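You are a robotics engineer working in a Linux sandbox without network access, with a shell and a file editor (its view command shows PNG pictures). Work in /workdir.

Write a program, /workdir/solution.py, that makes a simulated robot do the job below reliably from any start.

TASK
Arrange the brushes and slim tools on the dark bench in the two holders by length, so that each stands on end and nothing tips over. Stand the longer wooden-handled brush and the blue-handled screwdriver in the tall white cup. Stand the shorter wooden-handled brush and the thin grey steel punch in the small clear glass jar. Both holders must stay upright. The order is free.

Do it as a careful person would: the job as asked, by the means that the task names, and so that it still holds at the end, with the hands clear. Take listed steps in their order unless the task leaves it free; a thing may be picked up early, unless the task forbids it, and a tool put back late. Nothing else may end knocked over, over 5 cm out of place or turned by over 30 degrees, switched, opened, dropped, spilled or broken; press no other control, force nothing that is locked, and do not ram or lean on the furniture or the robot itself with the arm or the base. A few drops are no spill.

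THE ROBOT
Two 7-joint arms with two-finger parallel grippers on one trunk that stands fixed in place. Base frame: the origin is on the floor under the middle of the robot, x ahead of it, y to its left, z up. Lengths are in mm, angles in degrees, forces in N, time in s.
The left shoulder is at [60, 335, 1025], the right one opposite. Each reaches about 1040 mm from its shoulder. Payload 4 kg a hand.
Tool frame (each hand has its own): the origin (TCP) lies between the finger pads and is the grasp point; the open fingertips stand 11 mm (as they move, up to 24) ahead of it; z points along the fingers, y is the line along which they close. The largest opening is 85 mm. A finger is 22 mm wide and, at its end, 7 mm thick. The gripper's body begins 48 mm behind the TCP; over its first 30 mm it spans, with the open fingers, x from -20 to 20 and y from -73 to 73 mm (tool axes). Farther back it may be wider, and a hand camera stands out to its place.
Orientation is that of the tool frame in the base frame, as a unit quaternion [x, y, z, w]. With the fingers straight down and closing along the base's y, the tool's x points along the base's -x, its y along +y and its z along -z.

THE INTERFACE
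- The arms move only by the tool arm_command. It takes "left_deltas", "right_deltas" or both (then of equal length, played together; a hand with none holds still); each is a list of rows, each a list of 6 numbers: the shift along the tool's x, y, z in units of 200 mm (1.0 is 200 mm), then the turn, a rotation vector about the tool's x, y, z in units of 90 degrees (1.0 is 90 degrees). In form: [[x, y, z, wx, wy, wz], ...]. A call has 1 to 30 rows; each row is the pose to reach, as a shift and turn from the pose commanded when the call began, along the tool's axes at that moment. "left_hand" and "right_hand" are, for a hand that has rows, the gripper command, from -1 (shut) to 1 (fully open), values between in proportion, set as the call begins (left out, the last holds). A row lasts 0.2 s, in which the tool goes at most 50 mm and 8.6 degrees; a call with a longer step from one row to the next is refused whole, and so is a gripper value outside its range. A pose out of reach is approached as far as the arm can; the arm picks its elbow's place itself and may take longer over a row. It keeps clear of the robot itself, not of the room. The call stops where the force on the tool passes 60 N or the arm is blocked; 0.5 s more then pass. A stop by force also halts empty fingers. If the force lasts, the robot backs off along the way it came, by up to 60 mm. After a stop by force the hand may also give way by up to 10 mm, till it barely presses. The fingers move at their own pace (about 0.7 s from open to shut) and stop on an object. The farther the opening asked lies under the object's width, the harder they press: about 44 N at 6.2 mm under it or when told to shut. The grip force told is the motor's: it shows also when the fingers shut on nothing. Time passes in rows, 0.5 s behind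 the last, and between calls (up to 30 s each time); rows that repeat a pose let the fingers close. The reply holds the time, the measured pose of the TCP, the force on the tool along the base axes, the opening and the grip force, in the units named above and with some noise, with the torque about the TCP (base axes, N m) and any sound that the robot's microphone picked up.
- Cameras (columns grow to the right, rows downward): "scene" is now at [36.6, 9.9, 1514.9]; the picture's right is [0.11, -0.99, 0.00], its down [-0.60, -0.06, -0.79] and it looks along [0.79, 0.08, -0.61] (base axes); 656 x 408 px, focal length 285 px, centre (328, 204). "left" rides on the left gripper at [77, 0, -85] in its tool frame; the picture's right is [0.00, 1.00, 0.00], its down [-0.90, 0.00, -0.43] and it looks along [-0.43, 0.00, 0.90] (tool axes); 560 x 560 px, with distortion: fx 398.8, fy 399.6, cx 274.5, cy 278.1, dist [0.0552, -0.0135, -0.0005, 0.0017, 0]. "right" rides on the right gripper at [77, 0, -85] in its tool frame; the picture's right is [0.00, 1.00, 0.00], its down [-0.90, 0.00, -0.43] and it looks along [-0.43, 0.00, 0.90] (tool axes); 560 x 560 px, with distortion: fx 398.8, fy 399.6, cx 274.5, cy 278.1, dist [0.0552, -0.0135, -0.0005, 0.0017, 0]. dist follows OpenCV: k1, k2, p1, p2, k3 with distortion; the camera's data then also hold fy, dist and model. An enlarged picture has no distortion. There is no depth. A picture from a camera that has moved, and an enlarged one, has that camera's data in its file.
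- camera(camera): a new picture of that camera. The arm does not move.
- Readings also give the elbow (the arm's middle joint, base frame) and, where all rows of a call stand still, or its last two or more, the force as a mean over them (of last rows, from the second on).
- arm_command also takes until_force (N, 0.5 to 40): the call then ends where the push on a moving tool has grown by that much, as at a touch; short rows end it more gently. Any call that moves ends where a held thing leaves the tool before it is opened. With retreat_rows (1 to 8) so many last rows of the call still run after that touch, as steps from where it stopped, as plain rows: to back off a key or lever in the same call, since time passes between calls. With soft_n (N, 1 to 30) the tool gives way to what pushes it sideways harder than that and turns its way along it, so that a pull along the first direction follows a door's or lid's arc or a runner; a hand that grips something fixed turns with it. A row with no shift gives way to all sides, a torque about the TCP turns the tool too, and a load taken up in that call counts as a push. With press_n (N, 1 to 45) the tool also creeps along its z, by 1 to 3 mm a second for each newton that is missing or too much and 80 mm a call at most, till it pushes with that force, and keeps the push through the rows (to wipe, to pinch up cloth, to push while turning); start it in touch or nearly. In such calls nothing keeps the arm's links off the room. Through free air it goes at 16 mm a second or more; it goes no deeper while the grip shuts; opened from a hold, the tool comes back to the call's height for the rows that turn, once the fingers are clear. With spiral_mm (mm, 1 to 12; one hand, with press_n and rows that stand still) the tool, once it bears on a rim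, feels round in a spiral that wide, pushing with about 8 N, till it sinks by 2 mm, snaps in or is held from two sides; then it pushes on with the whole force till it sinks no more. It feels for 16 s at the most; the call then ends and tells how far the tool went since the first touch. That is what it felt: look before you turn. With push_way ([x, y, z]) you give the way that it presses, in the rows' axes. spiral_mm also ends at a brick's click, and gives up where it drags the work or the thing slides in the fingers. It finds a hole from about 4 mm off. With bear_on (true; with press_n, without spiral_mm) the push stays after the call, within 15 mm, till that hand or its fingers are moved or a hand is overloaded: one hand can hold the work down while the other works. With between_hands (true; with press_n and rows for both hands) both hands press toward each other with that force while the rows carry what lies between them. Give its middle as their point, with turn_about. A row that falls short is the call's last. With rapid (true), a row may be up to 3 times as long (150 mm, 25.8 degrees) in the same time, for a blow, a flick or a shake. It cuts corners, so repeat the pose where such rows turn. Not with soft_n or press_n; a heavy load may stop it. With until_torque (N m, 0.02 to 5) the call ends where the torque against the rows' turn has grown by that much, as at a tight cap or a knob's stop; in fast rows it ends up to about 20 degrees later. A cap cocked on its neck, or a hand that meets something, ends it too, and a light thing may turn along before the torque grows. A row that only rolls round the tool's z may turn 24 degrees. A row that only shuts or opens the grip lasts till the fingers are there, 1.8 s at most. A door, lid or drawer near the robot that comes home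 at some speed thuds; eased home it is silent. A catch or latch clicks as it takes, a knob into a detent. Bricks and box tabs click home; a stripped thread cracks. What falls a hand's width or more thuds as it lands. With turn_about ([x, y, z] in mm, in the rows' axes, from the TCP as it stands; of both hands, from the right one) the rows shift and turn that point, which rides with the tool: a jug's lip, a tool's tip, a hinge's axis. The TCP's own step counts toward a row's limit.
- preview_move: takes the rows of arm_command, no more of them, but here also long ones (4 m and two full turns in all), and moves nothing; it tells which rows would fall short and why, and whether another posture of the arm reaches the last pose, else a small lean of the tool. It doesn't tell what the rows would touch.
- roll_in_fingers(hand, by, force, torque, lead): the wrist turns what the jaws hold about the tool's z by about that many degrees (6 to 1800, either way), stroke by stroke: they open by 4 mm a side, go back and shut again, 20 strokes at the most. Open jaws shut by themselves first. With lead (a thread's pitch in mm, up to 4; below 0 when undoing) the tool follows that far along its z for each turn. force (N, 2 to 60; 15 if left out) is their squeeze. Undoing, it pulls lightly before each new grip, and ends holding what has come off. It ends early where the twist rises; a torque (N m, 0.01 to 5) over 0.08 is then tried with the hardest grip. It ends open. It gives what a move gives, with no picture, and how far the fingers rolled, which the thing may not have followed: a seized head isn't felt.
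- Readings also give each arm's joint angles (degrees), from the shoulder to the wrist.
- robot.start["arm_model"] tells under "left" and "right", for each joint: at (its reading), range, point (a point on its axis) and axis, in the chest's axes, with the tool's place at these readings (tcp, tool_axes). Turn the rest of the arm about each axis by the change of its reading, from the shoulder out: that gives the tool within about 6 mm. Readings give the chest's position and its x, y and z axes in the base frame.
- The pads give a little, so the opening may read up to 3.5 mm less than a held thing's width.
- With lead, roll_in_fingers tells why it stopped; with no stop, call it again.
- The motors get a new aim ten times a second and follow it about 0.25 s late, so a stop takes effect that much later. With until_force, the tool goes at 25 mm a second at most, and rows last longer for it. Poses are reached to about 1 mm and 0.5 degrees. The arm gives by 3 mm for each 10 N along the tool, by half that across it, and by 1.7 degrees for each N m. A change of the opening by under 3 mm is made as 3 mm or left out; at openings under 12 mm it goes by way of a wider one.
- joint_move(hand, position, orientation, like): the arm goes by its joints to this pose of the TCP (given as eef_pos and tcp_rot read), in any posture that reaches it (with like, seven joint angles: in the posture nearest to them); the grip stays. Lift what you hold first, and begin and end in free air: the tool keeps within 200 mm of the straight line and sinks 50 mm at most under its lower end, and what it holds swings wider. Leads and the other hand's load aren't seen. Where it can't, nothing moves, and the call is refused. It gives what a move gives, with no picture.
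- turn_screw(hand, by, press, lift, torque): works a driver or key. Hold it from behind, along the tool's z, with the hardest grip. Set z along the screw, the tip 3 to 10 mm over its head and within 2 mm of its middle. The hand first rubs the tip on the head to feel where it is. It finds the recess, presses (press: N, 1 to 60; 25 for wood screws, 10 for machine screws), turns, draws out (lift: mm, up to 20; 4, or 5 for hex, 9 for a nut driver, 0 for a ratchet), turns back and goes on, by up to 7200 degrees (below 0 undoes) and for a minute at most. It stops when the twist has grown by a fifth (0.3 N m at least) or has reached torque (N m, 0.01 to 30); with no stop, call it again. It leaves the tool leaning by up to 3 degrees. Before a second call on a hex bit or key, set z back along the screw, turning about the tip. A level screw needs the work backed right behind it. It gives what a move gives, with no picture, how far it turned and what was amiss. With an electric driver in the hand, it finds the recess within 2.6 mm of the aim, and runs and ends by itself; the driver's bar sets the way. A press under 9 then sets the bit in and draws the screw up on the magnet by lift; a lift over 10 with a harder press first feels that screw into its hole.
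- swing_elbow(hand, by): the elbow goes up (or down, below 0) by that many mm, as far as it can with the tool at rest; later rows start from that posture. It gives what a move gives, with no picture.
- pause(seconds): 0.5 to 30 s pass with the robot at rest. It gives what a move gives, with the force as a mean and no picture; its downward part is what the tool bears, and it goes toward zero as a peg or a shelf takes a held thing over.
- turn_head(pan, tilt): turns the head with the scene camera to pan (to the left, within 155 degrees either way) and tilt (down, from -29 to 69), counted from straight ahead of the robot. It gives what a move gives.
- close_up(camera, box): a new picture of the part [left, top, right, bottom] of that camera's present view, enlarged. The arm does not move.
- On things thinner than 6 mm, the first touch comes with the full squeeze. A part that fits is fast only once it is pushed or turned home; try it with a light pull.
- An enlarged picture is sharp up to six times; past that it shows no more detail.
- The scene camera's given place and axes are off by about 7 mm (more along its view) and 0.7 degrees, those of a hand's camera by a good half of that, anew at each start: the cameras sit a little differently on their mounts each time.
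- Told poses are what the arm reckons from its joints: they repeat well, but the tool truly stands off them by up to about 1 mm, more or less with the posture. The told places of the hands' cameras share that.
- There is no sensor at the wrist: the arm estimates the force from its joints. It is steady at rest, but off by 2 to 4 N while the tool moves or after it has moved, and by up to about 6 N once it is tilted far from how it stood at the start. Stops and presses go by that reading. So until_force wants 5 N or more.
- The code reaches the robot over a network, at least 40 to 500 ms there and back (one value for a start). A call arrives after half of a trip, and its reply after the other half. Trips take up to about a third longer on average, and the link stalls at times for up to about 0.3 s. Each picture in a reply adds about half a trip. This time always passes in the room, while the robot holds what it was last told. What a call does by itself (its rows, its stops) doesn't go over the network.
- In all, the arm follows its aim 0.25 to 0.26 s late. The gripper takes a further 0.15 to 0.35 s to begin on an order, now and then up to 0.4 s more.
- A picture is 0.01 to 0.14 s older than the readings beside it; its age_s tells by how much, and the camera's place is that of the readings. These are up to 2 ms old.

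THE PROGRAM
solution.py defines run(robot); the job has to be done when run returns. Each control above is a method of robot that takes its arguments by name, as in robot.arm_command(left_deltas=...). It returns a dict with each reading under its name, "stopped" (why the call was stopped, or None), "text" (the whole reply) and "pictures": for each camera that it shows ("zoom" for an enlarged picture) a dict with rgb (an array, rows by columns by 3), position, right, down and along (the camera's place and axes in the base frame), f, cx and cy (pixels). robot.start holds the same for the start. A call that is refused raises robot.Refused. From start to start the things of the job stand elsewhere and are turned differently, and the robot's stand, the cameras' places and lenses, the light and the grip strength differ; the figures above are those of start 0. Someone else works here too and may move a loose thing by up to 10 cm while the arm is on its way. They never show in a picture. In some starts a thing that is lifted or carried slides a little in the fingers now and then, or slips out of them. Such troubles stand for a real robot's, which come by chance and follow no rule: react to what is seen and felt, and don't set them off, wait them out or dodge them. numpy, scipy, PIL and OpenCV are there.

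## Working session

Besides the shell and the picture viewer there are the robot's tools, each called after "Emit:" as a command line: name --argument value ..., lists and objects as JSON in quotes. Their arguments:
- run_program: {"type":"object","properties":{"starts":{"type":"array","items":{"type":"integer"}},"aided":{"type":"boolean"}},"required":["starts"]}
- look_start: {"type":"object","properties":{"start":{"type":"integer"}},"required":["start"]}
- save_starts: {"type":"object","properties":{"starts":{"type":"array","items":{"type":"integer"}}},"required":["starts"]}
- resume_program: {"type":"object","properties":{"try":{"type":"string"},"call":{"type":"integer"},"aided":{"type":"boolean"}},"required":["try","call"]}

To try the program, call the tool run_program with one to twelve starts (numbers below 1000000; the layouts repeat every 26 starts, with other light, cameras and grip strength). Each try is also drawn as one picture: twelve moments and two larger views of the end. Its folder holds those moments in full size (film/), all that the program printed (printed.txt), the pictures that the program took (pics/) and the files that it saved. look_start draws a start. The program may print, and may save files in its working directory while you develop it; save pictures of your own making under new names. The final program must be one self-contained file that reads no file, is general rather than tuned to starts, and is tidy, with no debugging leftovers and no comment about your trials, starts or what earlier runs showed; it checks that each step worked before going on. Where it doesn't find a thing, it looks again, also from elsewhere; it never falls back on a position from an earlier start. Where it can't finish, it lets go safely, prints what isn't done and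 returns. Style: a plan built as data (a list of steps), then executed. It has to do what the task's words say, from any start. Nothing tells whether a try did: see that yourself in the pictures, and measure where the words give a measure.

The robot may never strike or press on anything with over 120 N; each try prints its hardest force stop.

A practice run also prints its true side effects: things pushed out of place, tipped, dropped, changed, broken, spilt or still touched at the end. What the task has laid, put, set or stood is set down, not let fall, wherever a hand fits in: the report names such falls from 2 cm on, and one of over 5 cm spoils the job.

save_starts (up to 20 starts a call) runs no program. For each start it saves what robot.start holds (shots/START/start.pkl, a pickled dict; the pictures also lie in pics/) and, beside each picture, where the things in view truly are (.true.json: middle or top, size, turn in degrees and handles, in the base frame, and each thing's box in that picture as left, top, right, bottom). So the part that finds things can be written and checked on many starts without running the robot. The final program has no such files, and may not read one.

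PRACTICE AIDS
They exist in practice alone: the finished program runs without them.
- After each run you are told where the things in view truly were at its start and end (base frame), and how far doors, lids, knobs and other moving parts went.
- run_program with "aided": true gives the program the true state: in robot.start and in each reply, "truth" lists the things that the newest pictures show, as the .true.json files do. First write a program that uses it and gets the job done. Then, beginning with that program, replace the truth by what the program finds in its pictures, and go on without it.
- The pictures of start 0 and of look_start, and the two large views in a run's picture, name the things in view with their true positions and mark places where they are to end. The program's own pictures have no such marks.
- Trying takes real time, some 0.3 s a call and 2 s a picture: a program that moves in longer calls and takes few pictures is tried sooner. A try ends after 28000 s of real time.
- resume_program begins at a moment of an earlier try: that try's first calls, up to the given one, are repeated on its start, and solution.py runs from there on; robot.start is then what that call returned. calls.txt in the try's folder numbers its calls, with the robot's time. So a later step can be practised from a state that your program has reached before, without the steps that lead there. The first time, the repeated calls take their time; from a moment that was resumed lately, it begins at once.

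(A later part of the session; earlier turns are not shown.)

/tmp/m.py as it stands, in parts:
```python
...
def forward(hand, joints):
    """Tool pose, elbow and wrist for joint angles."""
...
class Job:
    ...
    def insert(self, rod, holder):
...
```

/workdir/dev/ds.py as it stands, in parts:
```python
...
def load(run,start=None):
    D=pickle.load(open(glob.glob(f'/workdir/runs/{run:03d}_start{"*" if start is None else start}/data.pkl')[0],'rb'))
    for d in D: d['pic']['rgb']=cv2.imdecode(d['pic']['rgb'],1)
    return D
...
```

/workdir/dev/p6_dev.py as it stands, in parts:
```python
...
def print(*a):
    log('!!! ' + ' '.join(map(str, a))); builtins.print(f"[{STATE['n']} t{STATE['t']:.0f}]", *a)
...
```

View /workdir/runs/011_start1/film.png

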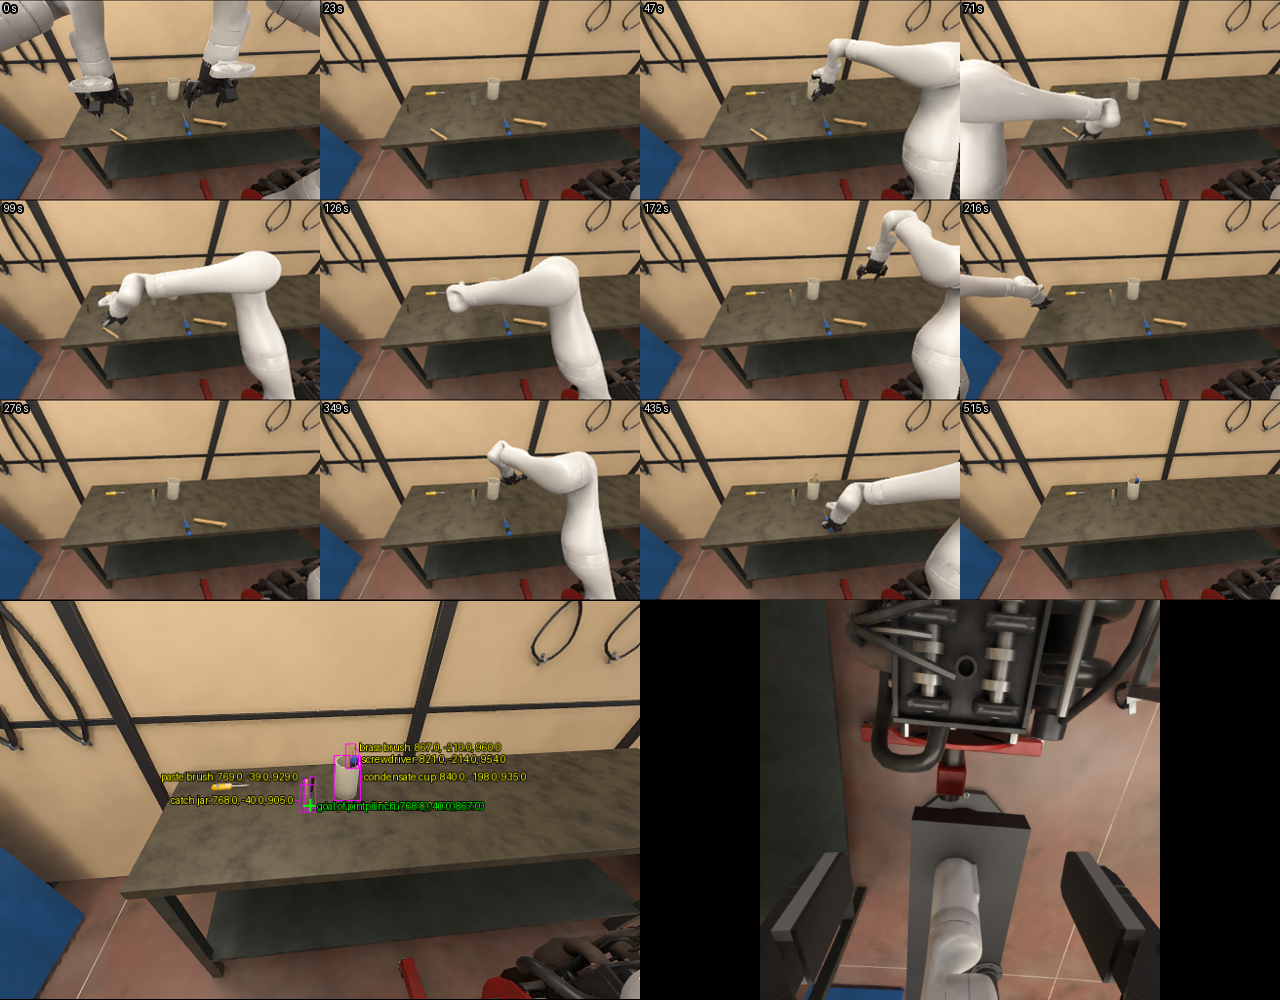

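```bash
cd /workdir; grep -v '^[0-9]* t[0-9.]* \(joint\|arm_c\).*\] $' runs/011_start1/trace.txt | cut -c1-220
```

```text
      mount q0.69 [-2.1 -4.9  2. ]
      mount q0.58 [-0.7 -0.3  3.5]
== survey 
9 --- camera {'camera': 'scene'}
10 --- close_up {'camera': 'scene', 'box': [87, 131, 327, 281]}
11 --- close_up {'camera': 'scene', 'box': [87, 147, 327, 297]}
12 --- close_up {'camera': 'scene', 'box': [327, 131, 567, 281]}
13 --- close_up {'camera': 'scene', 'box': [327, 147, 567, 297]}
14 --- close_up {'camera': 'scene', 'box': [416, 131, 656, 281]}
15 --- close_up {'camera': 'scene', 'box': [416, 147, 656, 297]}
      cup q0.57 [835.5, -190.9, 860.0] ERR[-4.5, 7.1] 1.1s
      jar q0.40 [760.8, -32.2, 860.0] ERR[-7.2, 7.8] 1.1s
      long brush q0.62 [528.1, -372.8, 875.0] yaw73 el0 up1.0 ERR[-6.9, 7.2, 0.0] dyaw0.9 tilt0 0.7s
      short brush q0.71 [497.3, 189.1, 872.0] yaw53 el0 up1.0 ERR[-8.7, 7.1, 0.0] dyaw0.7 tilt0 0.5s
      screwdriver q0.67 [540.3, -224.6, 872.1] yaw0 el0 up1.0 ERR[-7.7, 6.4, 0.1] dyaw0.2 tilt0 0.6s
      punch q0.54 [775.1, 458.1, 865.2] yaw21 el0 up1.0 ERR[-8.9, 10.1, 0.2] dyaw0.1 tilt0 0.4s
== locate cup
== search cup
19 --- camera {'camera': 'right'}
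      cup q0.80 [839.8, -197.2, 860.0] ERR[-0.2, 0.8] 0.5s
      jar q0.49 [766.5, -39.1, 860.0] ERR[-1.5, 0.9] 0.5s
== locate jar
== locate short brush
== search short brush
21 --- camera {'camera': 'right'}
      short brush q0.73 [505.4, 182.2, 872.0] yaw53 el0 up1.0 ERR[-0.6, 0.2, 0.0] dyaw0.7 tilt0 0.7s
== fetch short brush jar
== take Style(hand='left', foot=1, tilt=35, skew=0, middle=False) cost 0.3
30 --- camera {'camera': 'left'}
      short brush q0.72 [506.6, 184.3, 872.0] yaw53 el0 up1.0 ERR[0.6, 2.3, 0.0] dyaw0.9 tilt0 0.6s
33 --- camera {'camera': 'left'}
      short brush q0.77 [522.0, 233.2, 872.0] yaw53 el0 up1.0 ERR[-0.0, 2.2, 0.0] dyaw0.9 tilt0 0.7s
!!! fetch 'short brush' 'jar': the short brush does not lie as the grip was planned
== withdraw 
== locate cup
== locate jar
== locate short brush
== fetch short brush jar
== take Style(hand='right', foot=1, tilt=35, skew=0, middle=False) cost 0.6
42 --- camera {'camera': 'right'}
      short brush q0.79 [521.1, 231.5, 872.0] yaw53 el0 up1.0 ERR[-0.9, 0.5, 0.0] dyaw0.9 tilt0 0.6s
45 --- camera {'camera': 'right'}
      short brush q0.80 [521.6, 231.7, 872.0] yaw53 el0 up1.0 ERR[-0.4, 0.7, 0.0] dyaw0.8 tilt0 0.9s
51 --- camera {'camera': 'right'}
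      held short brush q0.76 [521.4, 231.7, 1002.1] yaw53 el-0 up1.0 ERR[-0.6, 0.7, 0.1] dyaw-0.1 tilt0 foot moved [-0.8, -0.4, -0.2] 0.2s
== insert short brush jar
      insertion (np.float64(0.68), np.float64(12.1)) 0.0s
54 --- camera {'camera': 'right'}
      held short brush q0.72 [697.9, -80.4, 1035.9] yaw-8 el23 up0.9 ERR[0.9, 0.6, 0.9] dyaw-0.0 tilt28 foot moved [-0.0, -0.0, -0.0] 0.2s
      cup q0.66 [841.0, -196.0, 860.0] ERR[1.0, 2.0] 0.5s
      jar q0.48 [768.2, -38.5, 860.0] ERR[0.2, 1.5] 0.4s
      insertion (np.float64(0.74), np.float64(12.1)) 0.0s
58 --- camera {'camera': 'right'}
      held short brush q0.71 [723.6, -29.9, 1029.6] yaw-149 el-90 up0.0 ERR[-0.4, -0.9, -0.4] dyaw105.6 tilt90 foot moved [0.1, -0.3, -0.1] 0.3s
      may_be_there True
61 --- camera {'camera': 'right'}
      may_be_there True
64 t149.8 arm_c r [756.4, -13.3, 988.0] q[36, 50, -10, 65, 72, 57, 93] rows28 w12.0 F[1.1, 0.0, -2.7] ["stopped in row 11 (right hand): the force on the tool changed by as much as was asked; the commanded pose now lies o
== confirm jar
== locate jar
== search jar
71 --- camera {'camera': 'right'}
      cup q0.26 [841.3, -198.8, 860.0] ERR[1.3, -0.8] 0.5s
      jar q0.46 [767.5, -39.1, 860.0] ERR[-0.5, 0.9] 0.5s
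      standing short brush q0.56 [768.9, -28.6, 929.2] yaw-93 el-82 up-0.0 ERR[-0.1, 1.4, 0.2] dyaw-1.6 tilt91 1.1s
== locate punch
== search punch
79 --- camera {'camera': 'left'}
      punch q0.63 [784.2, 449.1, 865.2] yaw21 el0 up1.0 ERR[0.2, 1.1, 0.2] dyaw0.1 tilt0 0.6s
== fetch punch jar
== take Style(hand='left', foot=1, tilt=35, skew=0, middle=False) cost 1.1
83 --- camera {'camera': 'left'}
      punch q0.68 [784.9, 449.5, 865.2] yaw21 el0 up1.0 ERR[0.9, 1.5, 0.2] dyaw-0.0 tilt0 0.5s
86 --- camera {'camera': 'left'}
      punch q0.64 [784.3, 449.2, 865.2] yaw21 el0 up1.0 ERR[0.3, 1.2, 0.2] dyaw-0.0 tilt0 0.6s
88 t212.1 arm_c l [730.6, 428.3, 885.8] q[-18, 42, -23, 91, -117, -27, 112] rows21 w30.0 F[-0.7, 0.9, 1.9] ["stopped in row 16 (left hand): the force on the tool changed by as much as was asked; the commanded pose now li
92 --- camera {'camera': 'left'}
      held punch q0.67 [783.7, 449.8, 995.9] yaw22 el1 up1.0 ERR[0.7, 0.8, -0.1] dyaw-0.1 tilt0 foot moved [1.5, -1.4, -2.1] 0.2s
== insert punch jar
      insertion (np.float64(1.93), np.float64(6.8)) 0.1s
96 --- camera {'camera': 'left'}
      held punch q0.78 [686.3, 10.9, 1014.6] yaw164 el-67 up0.3 ERR[0.3, 0.9, -0.4] dyaw2.2 tilt71 foot moved [0.0, 0.3, 0.5] 0.2s
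      jar q0.41 [767.0, -39.3, 860.0] ERR[-1.0, 0.7] 0.4s
      insertion (np.float64(0.99), np.float64(6.8)) 0.1s
99 --- camera {'camera': 'left'}
      held punch q0.75 [723.2, -68.4, 1034.9] yaw85 el-90 up-0.0 ERR[1.2, 0.6, -0.1] dyaw43.6 tilt91 foot moved [-0.1, 0.0, 0.5] 0.2s
      may_be_there True
102 --- camera {'camera': 'left'}
      may_be_there True
105 t251.6 arm_c l [741.7, -68.4, 989.4] q[43, 63, -20, 43, -101, -76, -92] rows28 w12.0 F[-0.2, 2.1, 1.1] ["stopped in row 14 (left hand): the force on the tool changed by as much as was asked; the commanded pose now li
== confirm jar
== locate jar
== search jar
118 --- camera {'camera': 'right'}
      cup q0.25 [841.2, -198.6, 860.0] ERR[1.2, -0.6] 0.5s
      jar q0.50 [767.3, -39.2, 860.0] ERR[-0.7, 0.8] 0.5s
      standing short brush q0.44 [768.9, -37.8, 929.3] yaw63 el-89 up0.0 ERR[-0.1, 1.2, 0.3] dyaw154.3 tilt90 1.0s
      standing punch q0.55 [764.2, -49.2, 932.9] yaw96 el-78 up0.0 ERR[-1.8, 6.8, -1.1] dyaw8.4 tilt92 0.4s
== locate long brush
== search long brush
121 --- camera {'camera': 'right'}
      long brush q0.81 [535.0, -381.4, 875.0] yaw73 el0 up1.0 ERR[0.0, -1.4, 0.0] dyaw0.6 tilt0 1.0s
      screwdriver q0.64 [547.3, -232.7, 872.1] yaw0 el0 up1.0 ERR[-0.7, -1.7, 0.1] dyaw0.3 tilt0 0.9s
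== fetch long brush cup
== take Style(hand='right', foot=1, tilt=35, skew=0, middle=False) cost 0.5
126 --- camera {'camera': 'right'}
      long brush q0.88 [533.2, -379.5, 875.0] yaw73 el0 up1.0 ERR[-1.8, 0.5, 0.0] dyaw0.7 tilt0 0.8s
      screwdriver q0.70 [545.2, -230.9, 872.1] yaw-0 el0 up1.0 ERR[-2.8, 0.1, 0.1] dyaw-0.3 tilt0 0.8s
129 --- camera {'camera': 'right'}
      long brush q0.89 [533.6, -379.3, 875.0] yaw73 el0 up1.0 ERR[-1.4, 0.7, 0.0] dyaw0.7 tilt0 1.2s
135 --- camera {'camera': 'right'}
      held long brush q0.77 [533.4, -379.4, 1004.9] yaw73 el0 up1.0 ERR[-0.6, 0.6, -0.1] dyaw0.6 tilt0 foot moved [0.5, 0.0, -0.7] 0.3s
== insert long brush cup
      insertion (np.float64(0.99), np.float64(24.8)) 0.1s
142 --- camera {'camera': 'right'}
      held long brush q0.73 [841.7, -132.9, 1109.4] yaw-39 el23 up0.9 ERR[0.7, 0.1, 1.4] dyaw0.1 tilt28 foot moved [-0.0, -0.4, 0.1] 0.3s
      cup q0.73 [841.5, -198.1, 860.0] ERR[1.5, -0.1] 0.6s
      jar q0.24 [767.7, -40.1, 860.0] ERR[-0.3, -0.1] 0.4s
      insertion (np.float64(0.85), np.float64(24.8)) 0.1s
148 --- camera {'camera': 'right'}
      held long brush q0.70 [801.3, -179.9, 1125.0] yaw-23 el-89 up-0.0 ERR[-0.7, -0.9, -1.0] dyaw-45.1 tilt90 foot moved [-1.0, -0.3, 1.3] 0.3s
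      may_be_there True
151 --- camera {'camera': 'right'}
      may_be_there True
154 t393.2 arm_c r [842.8, -161.8, 1048.7] q[30, 52, 5, 49, 53, 58, 111] rows28 w22.0 F[0.4, -1.0, -2.8] ["stopped in row 15 (right hand): the force on the tool changed by as much as was asked; the commanded pose now lie
== confirm cup
== locate cup
== search cup
162 --- camera {'camera': 'right'}
      cup q0.73 [840.6, -197.6, 860.0] ERR[0.6, 0.4] 0.6s
      standing long brush q0.58 [861.7, -206.2, 958.0] yaw-25 el70 up0.3 ERR[-5.3, 3.8, -2.0] dyaw-178.4 tilt74 1.7s
      jar q0.16 [766.4, -39.0, 860.0] ERR[-1.6, 1.0] 0.6s
== locate screwdriver
== fetch screwdriver cup
== take Style(hand='right', foot=1, tilt=18, skew=0, middle=False) cost 1.6
165 --- camera {'camera': 'right'}
      screwdriver q0.70 [548.2, -229.9, 872.1] yaw1 el0 up1.0 ERR[0.2, 1.1, 0.1] dyaw0.8 tilt0 0.8s
168 --- camera {'camera': 'right'}
      screwdriver q0.67 [548.2, -230.4, 872.1] yaw1 el0 up1.0 ERR[0.2, 0.6, 0.1] dyaw0.7 tilt0 1.1s
174 --- camera {'camera': 'right'}
      held screwdriver q0.76 [548.5, -230.3, 1002.4] yaw0 el-1 up1.0 ERR[0.5, 0.7, 0.4] dyaw0.4 tilt0 foot moved [-0.3, 1.1, 1.3] 0.5s
== insert screwdriver cup
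      insertion (np.float64(1.11), np.float64(7.2)) 0.1s
177 --- camera {'camera': 'right'}
      held screwdriver q0.78 [768.9, -199.5, 1122.3] yaw35 el38 up0.7 ERR[-1.1, 0.5, 0.3] dyaw1.2 tilt43 foot moved [-0.1, -0.4, 0.2] 0.5s
      cup q0.71 [839.5, -196.9, 860.0] ERR[-0.5, 1.1] 0.6s
      jar q0.24 [765.3, -39.4, 860.0] ERR[-2.7, 0.6] 0.5s
      insertion (np.float64(0.78), np.float64(7.2)) 0.1s
181 --- camera {'camera': 'right'}
      held screwdriver q0.77 [792.8, -244.4, 1114.5] yaw-6 el-90 up-0.0 ERR[-0.2, -0.4, -1.5] dyaw132.1 tilt89 foot moved [-0.2, -0.1, 0.5] 0.5s
      may_be_there True
184 --- camera {'camera': 'right'}
      may_be_there True
187 t478.4 arm_c r [808.9, -226.5, 1027.1] q[-24, 49, -24, 82, -87, 40, -52] rows28 w27.9 F[-0.9, 3.3, -0.8] ["stopped in row 14 (right hand): the force on the tool changed by as much as was asked; the commanded pose now
== confirm cup
== locate cup
== search cup
194 --- camera {'camera': 'right'}
      cup q0.73 [840.4, -197.2, 860.0] ERR[0.4, 0.8] 0.5s
      standing long brush q0.30 [865.6, -207.8, 962.3] yaw153 el-75 up0.3 ERR[-1.4, 2.2, 2.3] dyaw-0.4 tilt74 1.3s
      standing screwdriver q0.57 [830.8, -216.6, 953.7] yaw-5 el-80 up0.1 ERR[9.8, -2.6, -0.3] dyaw-37.4 tilt92 0.7s
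      jar q0.37 [766.3, -39.2, 860.0] ERR[-1.7, 0.8] 0.5s
== confirm cup
== locate cup
== search cup
195 --- camera {'camera': 'right'}
      cup q0.72 [840.4, -197.2, 860.0] ERR[0.4, 0.8] 0.5s
      standing long brush q0.30 [865.5, -207.9, 962.3] yaw153 el-75 up0.3 ERR[-1.5, 2.1, 2.3] dyaw-0.3 tilt74 1.4s
      standing screwdriver q0.58 [825.6, -210.9, 954.2] yaw31 el-83 up0.1 ERR[4.6, 3.1, 0.2] dyaw-0.5 tilt92 0.8s
      jar q0.38 [766.3, -39.2, 860.0] ERR[-1.7, 0.8] 0.5s
== confirm jar
== locate jar
== search jar
197 --- camera {'camera': 'right'}
      cup q0.26 [841.7, -198.8, 860.0] ERR[1.7, -0.8] 0.5s
      jar q0.49 [767.5, -39.2, 860.0] ERR[-0.5, 0.8] 0.5s
      standing short brush q0.48 [772.1, -37.0, 929.6] yaw22 el-87 up-0.1 ERR[3.1, 2.0, 0.6] dyaw112.6 tilt90 0.9s
      standing punch q0.56 [765.3, -53.3, 933.7] yaw93 el-82 up0.0 ERR[-0.7, 2.7, -0.3] dyaw4.8 tilt92 0.4s
!!! Done: all four stand in their holders.
```

```bash
cd /workdir; ls -la --time-style=full-iso runs/011_start1 | head -12
```

```text
total 19708
drwxr-xr-x  4 agent agent     4096 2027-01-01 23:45:40.695470717 +0000 .
drwxr-xr-x 17 agent agent     4096 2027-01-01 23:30:31.923427272 +0000 ..
-rw-r--r--  1 agent agent     4349 1970-01-01 00:00:00.000000000 +0000 calls.txt
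drwxr-xr-x  2 agent agent     4096 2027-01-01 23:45:40.675470716 +0000 film
-rw-r--r--  1 agent agent  1342915 1970-01-01 00:00:00.000000000 +0000 film.png
drwxr-xr-x  2 agent agent     4096 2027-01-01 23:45:02.327988715 +0000 pics
-rw-r--r--  1 agent agent      166 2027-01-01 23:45:21.045291465 +0000 printed.txt
-rw-r--r--  1 agent agent 18694301 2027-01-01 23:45:21.059469778 +0000 replies.pkl
-rw-r--r--  1 agent agent    81753 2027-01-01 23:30:31.927538829 +0000 solution.py
-rw-r--r--  1 agent agent    26703 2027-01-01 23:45:21.048438170 +0000 trace.txt
```

Emit:
run_program --starts '[0,2,3,4,5,6]' --aided true

```text
start 0: the program ran to its end; ended at 478 s after 182 calls; force stops 0; side effects: none; picture: runs/012_start0/film.png
truly, at the start (base frame, mm): paste brush middle [651.0, 88.0, 872.0], turned -61.0 degrees; catch jar middle [962.0, 172.0, 905.0], turned 141.0 degrees; pin punch middle [569.0, 246.0, 865.0], turned -142.0 degrees; brass brush middle [697.0, -305.0, 875.0], turned -129.0 degrees; condensate cup middle [780.0, 150.0, 935.0], turned 145.0 degrees; screwdriver middle [552.0, 65.0, 872.0], turned -70.0 degrees
truly, at the end (base frame, mm): paste brush middle [967.0, 182.0, 929.0], turned -113.0 degrees; catch jar middle [962.0, 172.0, 905.0], turned 141.0 degrees; pin punch middle [953.0, 168.0, 929.0], turned -20.0 degrees; brass brush middle [790.0, 133.0, 964.0], turned -62.0 degrees; condensate cup middle [780.0, 150.0, 935.0], turned 145.0 degrees; screwdriver middle [771.0, 169.0, 954.0], turned -69.0 degrees
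solution.py:1622: RuntimeWarning: invalid value encountered in arcsin
  if name in RODS: s += f" yaw{bearing(T[:3, 0]):.0f} el{np.degrees(np.arcsin(T[2, 0])):.0f} up{T[2, 2]:.1f}"
[182 t478] Done: all four stand in their holders.
cpu 65 calls 182 sim 478.0

start 2: the program ran to its end; ended at 629 s after 271 calls; force stops 0; side effects: none; picture: runs/012_start2/film.png
truly, at the start (base frame, mm): paste brush middle [604.0, 350.0, 872.0], turned -81.0 degrees; catch jar middle [895.0, 270.0, 905.0], turned -112.0 degrees; pin punch middle [738.0, 479.0, 865.0], turned -8.0 degrees; brass brush middle [745.0, -203.0, 875.0], turned -14.0 degrees; condensate cup middle [562.0, -71.0, 935.0], turned 5.0 degrees; screwdriver middle [648.0, 71.0, 872.0], turned 94.0 degrees
truly, at the end (base frame, mm): paste brush middle [893.0, 269.0, 930.0], turned 48.0 degrees; catch jar middle [897.0, 273.0, 905.0], turned -111.0 degrees; pin punch middle [889.0, 287.0, 934.0], turned -46.0 degrees; brass brush middle [577.0, -49.0, 959.0], turned -119.0 degrees; condensate cup middle [563.0, -71.0, 935.0], turned 4.0 degrees; screwdriver middle [548.0, -55.0, 953.0], turned -119.0 degrees
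[44 t102] insert 'short brush' 'jar': the short brush slipped out of the fingers
solution.py:1622: RuntimeWarning: invalid value encountered in arcsin
  if name in RODS: s += f" yaw{bearing(T[:3, 0]):.0f} el{np.degrees(np.arcsin(T[2, 0])):.0f} up{T[2, 2]:.1f}"
[128 t288] insert 'punch' 'jar': the jar seems to have moved
[271 t629] Done: all four stand in their holders.
cpu 92 calls 271 sim 629.2

start 3: the program ran to its end; ended at 474 s after 193 calls; force stops 0; side effects: none; picture: runs/012_start3/film.png
truly, at the start (base frame, mm): paste brush middle [605.0, 371.0, 872.0], turned 73.0 degrees; catch jar middle [681.0, 372.0, 905.0], turned 38.0 degrees; pin punch middle [479.0, 384.0, 865.0], turned 151.0 degrees; brass brush middle [673.0, -178.0, 875.0], turned 13.0 degrees; condensate cup middle [885.0, -138.0, 935.0], turned -154.0 degrees; screwdriver middle [637.0, 241.0, 872.0], turned -23.0 degrees
truly, at the end (base frame, mm): paste brush middle [690.0, 367.0, 929.0], turned 146.0 degrees; catch jar middle [681.0, 372.0, 905.0], turned 38.0 degrees; pin punch middle [665.0, 374.0, 934.0], turned -1.0 degrees; brass brush middle [912.0, -138.0, 959.0], turned -178.0 degrees; condensate cup middle [885.0, -139.0, 935.0], turned -155.0 degrees; screwdriver middle [880.0, -162.0, 954.0], turned 96.0 degrees
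[107 t259] fetch 'long brush' 'cup': the long brush does not lie as the grip was planned
[193 t474] Done: all four stand in their holders.
cpu 66 calls 193 sim 474.1

start 4: the program ran to its end; ended at 493 s after 205 calls; force stops 0; side effects: none; picture: runs/012_start4/film.png
truly, at the start (base frame, mm): paste brush middle [521.0, 305.0, 872.0], turned 33.0 degrees; catch jar middle [585.0, 195.0, 905.0], turned 60.0 degrees; pin punch middle [808.0, 379.0, 865.0], turned -99.0 degrees; brass brush middle [673.0, -114.0, 875.0], turned 108.0 degrees; condensate cup middle [767.0, 194.0, 935.0], turned -54.0 degrees; screwdriver middle [552.0, 20.0, 872.0], turned 3.0 degrees
truly, at the end (base frame, mm): paste brush middle [611.0, 107.0, 929.0], turned 176.0 degrees; catch jar middle [600.0, 105.0, 905.0], turned 62.0 degrees; pin punch middle [586.0, 100.0, 933.0], turned 24.0 degrees; brass brush middle [786.0, 200.0, 964.0], turned 29.0 degrees; condensate cup middle [767.0, 194.0, 935.0], turned -54.0 degrees; screwdriver middle [745.0, 187.0, 954.0], turned 22.0 degrees
solution.py:1622: RuntimeWarning: invalid value encountered in arcsin
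  if name in RODS: s += f" yaw{bearing(T[:3, 0]):.0f} el{np.degrees(np.arcsin(T[2, 0])):.0f} up{T[2, 2]:.1f}"
[205 t493] Done: all four stand in their holders.
cpu 83 calls 205 sim 493.4

start 5: the program ran to its end; ended at 461 s after 173 calls; force stops 0; side effects: none; picture: runs/012_start5/film.png
truly, at the start (base frame, mm): paste brush middle [477.0, 87.0, 872.0], turned -1.0 degrees; catch jar middle [503.0, 183.0, 905.0], turned 78.0 degrees; pin punch middle [506.0, 346.0, 865.0], turned -32.0 degrees; brass brush middle [680.0, -354.0, 875.0], turned -83.0 degrees; condensate cup middle [695.0, -9.0, 935.0], turned 136.0 degrees; screwdriver middle [449.0, -186.0, 872.0], turned 108.0 degrees
truly, at the end (base frame, mm): paste brush middle [513.0, 183.0, 929.0], turned 178.0 degrees; catch jar middle [503.0, 183.0, 905.0], turned 78.0 degrees; pin punch middle [488.0, 179.0, 934.0], turned 6.0 degrees; brass brush middle [709.0, 15.0, 959.0], turned -119.0 degrees; condensate cup middle [695.0, -9.0, 935.0], turned 137.0 degrees; screwdriver middle [671.0, -4.0, 954.0], turned -40.0 degrees
solution.py:1622: RuntimeWarning: invalid value encountered in arcsin
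  if name in RODS: s += f" yaw{bearing(T[:3, 0]):.0f} el{np.degrees(np.arcsin(T[2, 0])):.0f} up{T[2, 2]:.1f}"
[173 t461] Done: all four stand in their holders.
cpu 62 calls 173 sim 461.2

start 6: the program ran to its end; ended at 243 s after 131 calls; force stops 0; side effects: none; picture: runs/012_start6/film.png
truly, at the start (base frame, mm): paste brush middle [585.0, 106.0, 872.0], turned -147.0 degrees; catch jar middle [836.0, -143.0, 905.0], turned -57.0 degrees; pin punch middle [514.0, 282.0, 865.0], turned -64.0 degrees; brass brush middle [747.0, -442.0, 875.0], turned 112.0 degrees; condensate cup middle [962.0, -292.0, 935.0], turned -127.0 degrees; screwdriver middle [497.0, -167.0, 872.0], turned 67.0 degrees
truly, at the end (base frame, mm): paste brush middle [842.0, -131.0, 929.0], turned 65.0 degrees; catch jar middle [836.0, -143.0, 905.0], turned -57.0 degrees; pin punch middle [810.0, 189.0, 865.0], turned -53.0 degrees; brass brush middle [747.0, -442.0, 875.0], turned 112.0 degrees; condensate cup middle [962.0, -292.0, 935.0], turned -127.0 degrees; screwdriver middle [497.0, -167.0, 872.0], turned 67.0 degrees; frost tester middle [870.0, 211.0, 869.0], turned 0.0 degrees
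 nothing moved
[101 t200] lay 'punch': joint_move was refused: it found no way there; nothing moved
[102 t200] lay 'punch': joint_move was refused: it found no way there; nothing moved
[103 t200] lay 'punch': joint_move was refused: it found no way there; nothing moved
[104 t200] lay 'punch': joint_move was refused: it found no way there; nothing moved
[105 t200] lay 'punch': joint_move was refused: it found no way there; nothing moved
[106 t200] lay 'punch': joint_move was refused: it found no way there; nothing moved
[107 t200] lay 'punch': joint_move was refused: it found no way there; nothing moved
[108 t200] lay 'punch': joint_move was refused: it found no way there; nothing moved
[109 t200] lay 'punch': joint_move was refused: it found no way there; nothing moved
[110 t200] lay 'punch': joint_move was refused: it found no way there; nothing moved
[111 t200] lay 'punch': joint_move was refused: it found no way there; nothing moved
[112 t200] lay 'punch': joint_move was refused: it found no way there; nothing moved
[113 t200] lay 'punch': joint_move was refused: it found no way there; nothing moved
[114 t200] lay 'punch': joint_move was refused: it found no way there; nothing moved
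[115 t200] lay 'punch': joint_move was refused: it found no way there; nothing moved
[116 t200] lay 'punch': joint_move was refused: it found no way there; nothing moved
[117 t200] lay 'punch': joint_move was refused: it found no way there; nothing moved
[118 t200] lay 'punch': joint_move was refused: it found no way there; nothing moved
[119 t200] lay 'punch': joint_move was refused: it found no way there; nothing moved
[120 t200] lay 'punch': joint_move was refused: it found no way there; nothing moved
[121 t200] lay 'punch': joint_move was refused: it found no way there; nothing moved
[122 t200] lay 'punch': joint_move was refused: it found no way there; nothing moved
[123 t200] lay 'punch': joint_move was refused: it found no way there; nothing moved
[124 t200] lay 'punch': joint_move was refused: it found no way there; nothing moved
[125 t200] lay 'punch': joint_move was refused: it found no way there; nothing moved
[126 t200] lay 'punch': joint_move was refused: it found no way there; nothing moved
[127 t200] lay 'punch': joint_move was refused: it found no way there; nothing moved
[131 t242] Not done: the punch was not seen to stand in the jar; the long brush was not seen to stand in the cup; the screwdriver was not seen to stand in the cup
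cpu 35 calls 131 sim 242.4
```

```bash
cd /workdir; head -12 runs/012_start6/printed.txt; grep -n "== locate punch" runs/012_start6/trace.txt | head -3; awk '/== locate punch/{f=1} f' runs/012_start6/trace.txt | head -70 | cut -c1-260; tail -12 runs/012_start6/trace.txt | cut -c1-300
```

```text
solution.py:1622: RuntimeWarning: invalid value encountered in arcsin
  if name in RODS: s += f" yaw{bearing(T[:3, 0]):.0f} el{np.degrees(np.arcsin(T[2, 0])):.0f} up{T[2, 2]:.1f}"
[88 t200] insert 'punch' 'jar': joint_move was refused: it found no way there; nothing moved
[89 t200] insert 'punch' 'jar': joint_move was refused: it found no way there; nothing moved
[90 t200] insert 'punch' 'jar': joint_move was refused: it found no way there; nothing moved
[91 t200] lay 'punch': joint_move was refused: it found no way there; nothing moved
[92 t200] lay 'punch': joint_move was refused: it found no way there; nothing moved
[93 t200] lay 'punch': joint_move was refused: it found no way there; nothing moved
[94 t200] lay 'punch': joint_move was refused: it found no way there; nothing moved
[95 t200] lay 'punch': joint_move was refused: it found no way there; nothing moved
[96 t200] lay 'punch': joint_move was refused: it found no way there; nothing moved
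[97 t200] lay 'punch': joint_move was refused: it found no way there; nothing moved
104:== locate punch
== locate punch
== search punch
65 t150.3 joint r [506.4, 236.7, 983.6] q[43, 50, -14, 45, 1, 68, 29] dq1 w85.1 F[0.0, -0.4, -0.3] 
66 --- camera {'camera': 'right'}
      punch q0.57 [512.8, 282.8, 865.2] yaw-64 el0 up1.0 ERR[-1.2, 0.8, 0.2] dyaw-0.2 tilt0 0.6s
== fetch punch jar
== take Style(hand='left', foot=1, tilt=35, skew=0, middle=False) cost 1.8
67 t154.5 joint r [673.1, -135.3, 1045.0] q[10, 39, -9, 53, 0, 76, 23] dq1 w85.1 F[0.4, 0.1, -1.3] 
68 t157.6 joint r [594.7, -486.8, 1099.7] q[-21, 28, -6, 60, 0, 83, 16] dq1 w85.1 F[0.7, -0.7, -1.3] 
69 t159.9 joint r [352.5, -686.6, 1144.6] q[-53, 18, -2, 67, 0, 91, 8] dq1 w85.1 F[0.2, -0.7, -0.7] 
70 t162.9 joint r [91.5, -689.1, 1177.6] q[-80, 6, 6, 75, -1, 98, 1] dq6 w85.1 F[-0.3, -0.4, -1.7] 
71 t165.5 joint l [75.5, 854.8, 1196.0] q[-68, 9, 7, 80, 27, 66, -12] dq1 w26.0 F[-0.7, -3.2, -4.5] 
72 t168.2 joint l [240.1, 955.7, 1273.4] q[-57, 11, 6, 86, 54, 32, -26] dq2 w26.0 F[-3.1, -8.1, -3.5] 
73 t170.7 joint l [510.9, 857.5, 1274.3] q[-53, 13, -5, 92, 76, 2, -33] dq10 w26.0 F[-2.8, -9.8, -2.5] 
74 t173.4 joint l [638.6, 576.7, 1152.2] q[-36, 14, 2, 98, 112, -33, -57] dq1 w26.0 F[-1.0, -6.7, 2.5] 
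75 t175.9 joint l [487.1, 334.4, 1017.5] q[-24, 16, 1, 104, 141, -66, -72] dq1 w26.0 F[-0.5, 0.0, 0.3] 
76 t178.3 arm_c l [487.5, 334.5, 1017.5] q[-24, 16, 1, 104, 141, -66, -72] rows3 w85.1 F[-0.4, -0.1, 0.3] 
77 --- camera {'camera': 'left'}
      punch q0.76 [513.6, 280.3, 865.2] yaw-65 el0 up1.0 ERR[-0.4, -1.7, 0.2] dyaw-0.6 tilt0 0.6s
78 t181.4 arm_c l [487.5, 334.5, 1017.5] q[-24, 16, 1, 104, 141, -66, -72] rows3 w30.4 F[-0.4, -0.1, 0.4] 
79 t183.2 arm_c l [488.9, 332.1, 926.9] q[-25, 24, 0, 112, 134, -53, -59] rows5 w30.4 F[-0.8, -4.0, 0.1] 
80 --- camera {'camera': 'left'}
      punch q0.68 [513.6, 281.1, 865.2] yaw-65 el0 up1.0 ERR[-0.4, -0.9, 0.2] dyaw-0.8 tilt0 0.7s
81 t186.6 arm_c l [489.2, 332.9, 892.8] q[-26, 28, -1, 114, 131, -49, -53] rows8 w30.4 F[-1.5, 0.5, 0.3] 
82 t190.5 arm_c l [489.0, 333.0, 885.5] q[-26, 29, -1, 115, 130, -48, -52] rows22 w30.4 F[-1.1, -1.4, 1.7] ["stopped in row 16 (left hand): the force on the tool changed by as much as was asked; the commanded pose now lies on the row's line, as far along as th
83 t192.4 arm_c l [488.7, 333.0, 886.0] q[-26, 29, -1, 115, 130, -48, -52] rows3 w12.0 F[-1.7, -0.4, 2.1] 
84 t194.4 arm_c l [488.9, 332.8, 927.2] q[-24, 24, 1, 112, 134, -54, -59] rows6 w12.0 F[-1.6, 0.2, -1.8] 
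85 t196.1 arm_c l [489.4, 332.6, 1017.0] q[-22, 16, 3, 104, 140, -66, -71] rows5 w12.0 F[-0.9, -0.6, -1.0] 
86 --- camera {'camera': 'left'}
      held punch q0.66 [514.2, 281.0, 994.9] yaw-65 el0 up1.0 ERR[0.2, -1.0, -1.1] dyaw-0.7 tilt1 foot moved [0.5, -0.4, -0.9] 0.2s
== insert punch jar
      insertion (np.float64(3.43), np.float64(6.8)) 0.1s
87 t199.8 joint l [754.3, 228.4, 1119.3] q[-2, 25, 4, 89, 107, -33, -58] dq1 w12.0 F[-1.4, -5.4, 1.4] 
88 joint_move REFUSED it found no way there; nothing moved
!!! insert 'punch' 'jar': joint_move was refused: it found no way there; nothing moved
== withdraw 
== insert punch jar
      insertion (np.float64(2.96), np.float64(6.8)) 0.1s
89 joint_move REFUSED it found no way there; nothing moved
!!! insert 'punch' 'jar': joint_move was refused: it found no way there; nothing moved
== withdraw 
== insert punch jar
      insertion (np.float64(2.96), np.float64(6.8)) 0.1s
90 joint_move REFUSED it found no way there; nothing moved
!!! insert 'punch' 'jar': joint_move was refused: it found no way there; nothing moved
== withdraw 
== lay punch
91 joint_move REFUSED it found no way there; nothing moved
!!! lay 'punch': joint_move was refused: it found no way there; nothing moved
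== withdraw 
== lay punch
92 joint_move REFUSED it found no way there; nothing moved
!!! lay 'punch': joint_move was refused: it found no way there; nothing moved
== withdraw 
== lay punch
93 joint_move REFUSED it found no way there; nothing moved
!!! lay 'punch': joint_move was refused: it found no way there; nothing moved
== withdraw 
== lay punch
94 joint_move REFUSED it found no way there; nothing moved
!!! lay 'punch': joint_move was refused: it found no way there; nothing moved
== withdraw 
== lay punch
95 joint_move REFUSED it found no way there; nothing moved
!!! lay 'punch': joint_move was refused: it found no way there; nothing moved
== withdraw 
== lay punch
96 joint_move REFUSED it found no way there; nothing moved
!!! lay 'punch': joint_move was refused: it found no way there; nothing moved
== withdraw 
== lay punch
126 joint_move REFUSED it found no way there; nothing moved
!!! lay 'punch': joint_move was refused: it found no way there; nothing moved
== withdraw 
== lay punch
127 joint_move REFUSED it found no way there; nothing moved
!!! lay 'punch': joint_move was refused: it found no way there; nothing moved
128 t226.8 arm_c l [754.2, 228.2, 999.0] q[-6, 34, -2, 99, 76, -30, -21] rows30 w12.0 F[-0.5, -5.0, 1.4] 
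129 t233.9 arm_c l [754.4, 228.0, 884.9] q[-3, 47, 2, 103, 54, -39, 5] rows30 w12.0 F[-0.6, -3.2, 4.2] ["stopped in row 30 (left hand): the force on the tool changed by as much as was asked; the commanded pose now lies on the row's line, as far along as the tool got"]
130 t235.7 arm_c l [755.2, 228.6, 887.5] q[-4, 47, 1, 103, 55, -38, 4] rows3 w27.9 F[-1.3, -3.9, 4.9] 
131 t242.4 arm_c l [755.9, 228.1, 1118.7] q[-3, 26, 2, 88, 109, -33, -60] rows30 w27.9 F[-1.6, -3.7, -0.5] 
!!! Not done: the punch was not seen to stand in the jar; the long brush was not seen to stand in the cup; the screwdriver was not seen to stand in the cup
```

View /workdir/runs/012_start6/film.png

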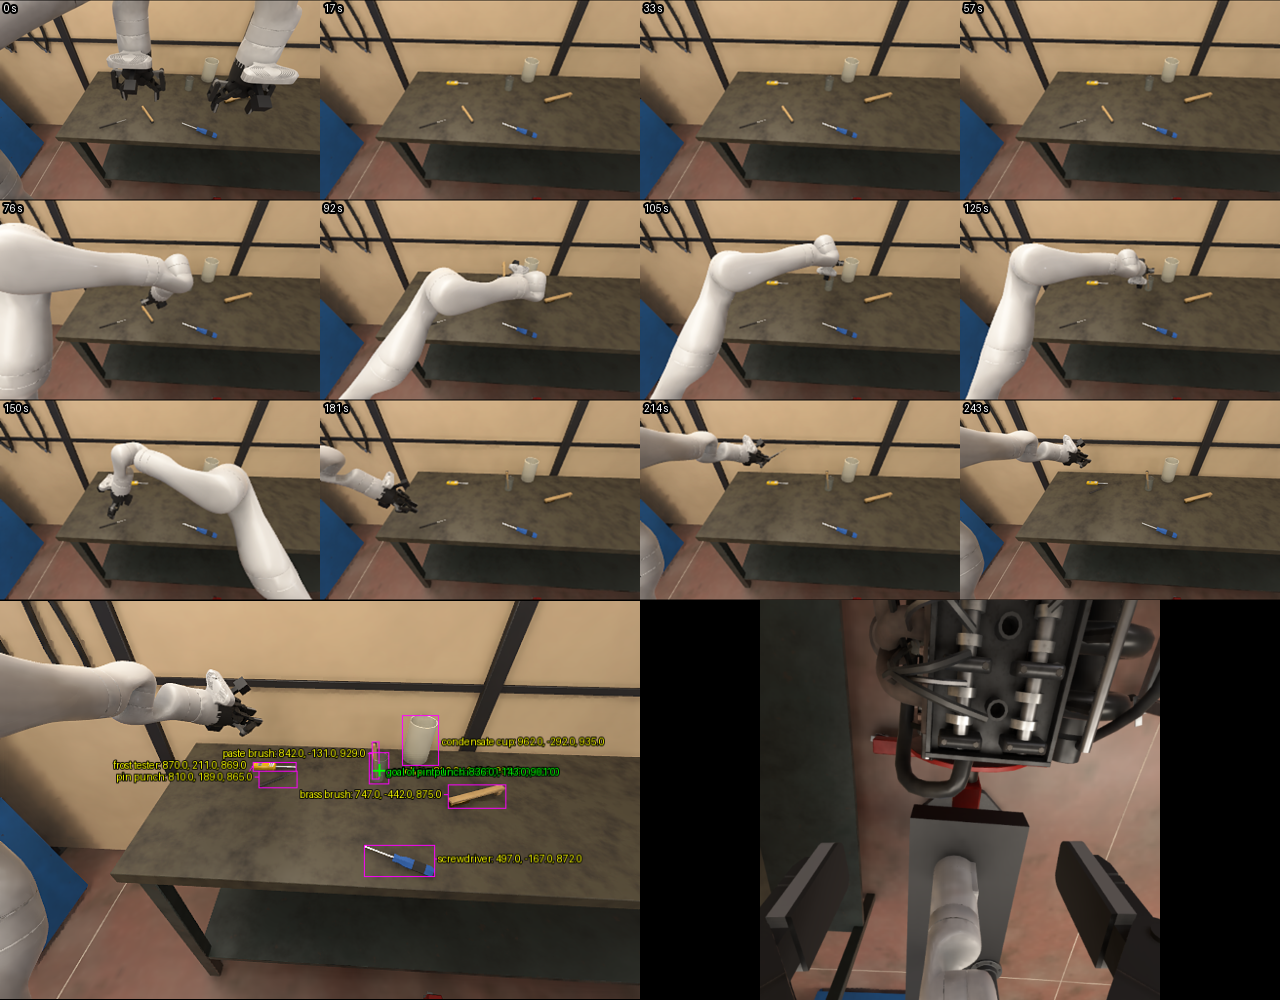

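```bash
cd /workdir; cat > /tmp/a.py <<'EOF'
import pickle,sys; sys.path.insert(0,'/tmp')
from m import *
R=pickle.load(open('/workdir/runs/012_start6/replies.pkl','rb'))
for i in range(85,93):
    c,k,r=R[i]
    if c=='joint_move':
        T=forward('left',np.array(k['like']))
        print(i,np.round(k['position']),np.round(k['like']),'z',T[0][:3,2].round(2),'elbow',T[1].round(),'wrist',T[2].round(), r if isinstance(r,str) else r['left_joint angles'])
EOF
python /tmp/a.py; grep -h "joint . " runs/01[12]_start*/trace.txt | awk '{print}' | grep -o "dq[0-9]*" | sort | uniq -c | sort -k2.3n | tail -20; grep -h "joint . " runs/01[12]_start*/trace.txt | grep -E "dq([1-9][0-9]+)" | cut -c1-150
```

```text
87 [ 754.  228. 1119.] [ -2.  25.   2.  90. 106. -32. -58.] z [ 0.74 -0.44 -0.5 ] elbow [ 239.  342. 1406.] wrist [ 524.  365. 1274.] [-2.1, 25.2, 3.5, 89.3, 106.8, -32.9, -58.4]
88 [ 851.  111. 1161.] [ 18.  34.   1.  75.  73.   3. -45.] z [ 0.91 -0.22 -0.35] elbow [ 285.  263. 1373.] wrist [ 569.  179. 1268.] it found no way there; nothing moved
89 [ 853.  113. 1163.] [ 18.  34.   2.  75.  73.   2. -45.] z [ 0.91 -0.22 -0.34] elbow [ 285.  263. 1373.] wrist [ 570.  182. 1269.] it found no way there; nothing moved
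90 [ 853.  113. 1163.] [ 18.  34.   2.  75.  73.   2. -45.] z [ 0.91 -0.22 -0.34] elbow [ 285.  263. 1373.] wrist [ 570.  182. 1269.] it found no way there; nothing moved
91 [ 859.  404. 1144.] [ -4.  32.   2.  80.  59.  -2. -12.] z [ 0.92  0.08 -0.37] elbow [ 284.  349. 1381.] wrist [ 572.  380. 1260.] it found no way there; nothing moved
92 [ 859.  404. 1144.] [ -4.  32.   2.  80.  59.  -2. -12.] z [ 0.92  0.08 -0.37] elbow [ 284.  349. 1381.] wrist [ 572.  380. 1260.] it found no way there; nothing moved
      1 dq10
      1 dq46
      2 dq15
      3 dq8
      5 dq0
      6 dq7
     13 dq5
     14 dq6
     28 dq4
     55 dq3
    147 dq2
    312 dq1
5 t14.1 joint r [379.0, -335.3, 1222.3] q[12, 2, 15, 72, -1, 106, 116] dq15 w85.2 F[-0.4, 0.1, -0.4] 
44 t102.4 joint l [697.8, 373.7, 1051.8] q[11, 37, -1, 64, 36, 71, -30] dq46 w0.0 F[-3.7, -1.4, 2.0] ['heard: thud', 'stopped (left hand): the held th
5 t13.8 joint r [382.6, -332.3, 1195.4] q[13, 2, 14, 78, -1, 101, 115] dq15 w85.1 F[-0.1, 0.8, 1.2] 
73 t170.7 joint l [510.9, 857.5, 1274.3] q[-53, 13, -5, 92, 76, 2, -33] dq10 w26.0 F[-2.8, -9.8, -2.5] 
```

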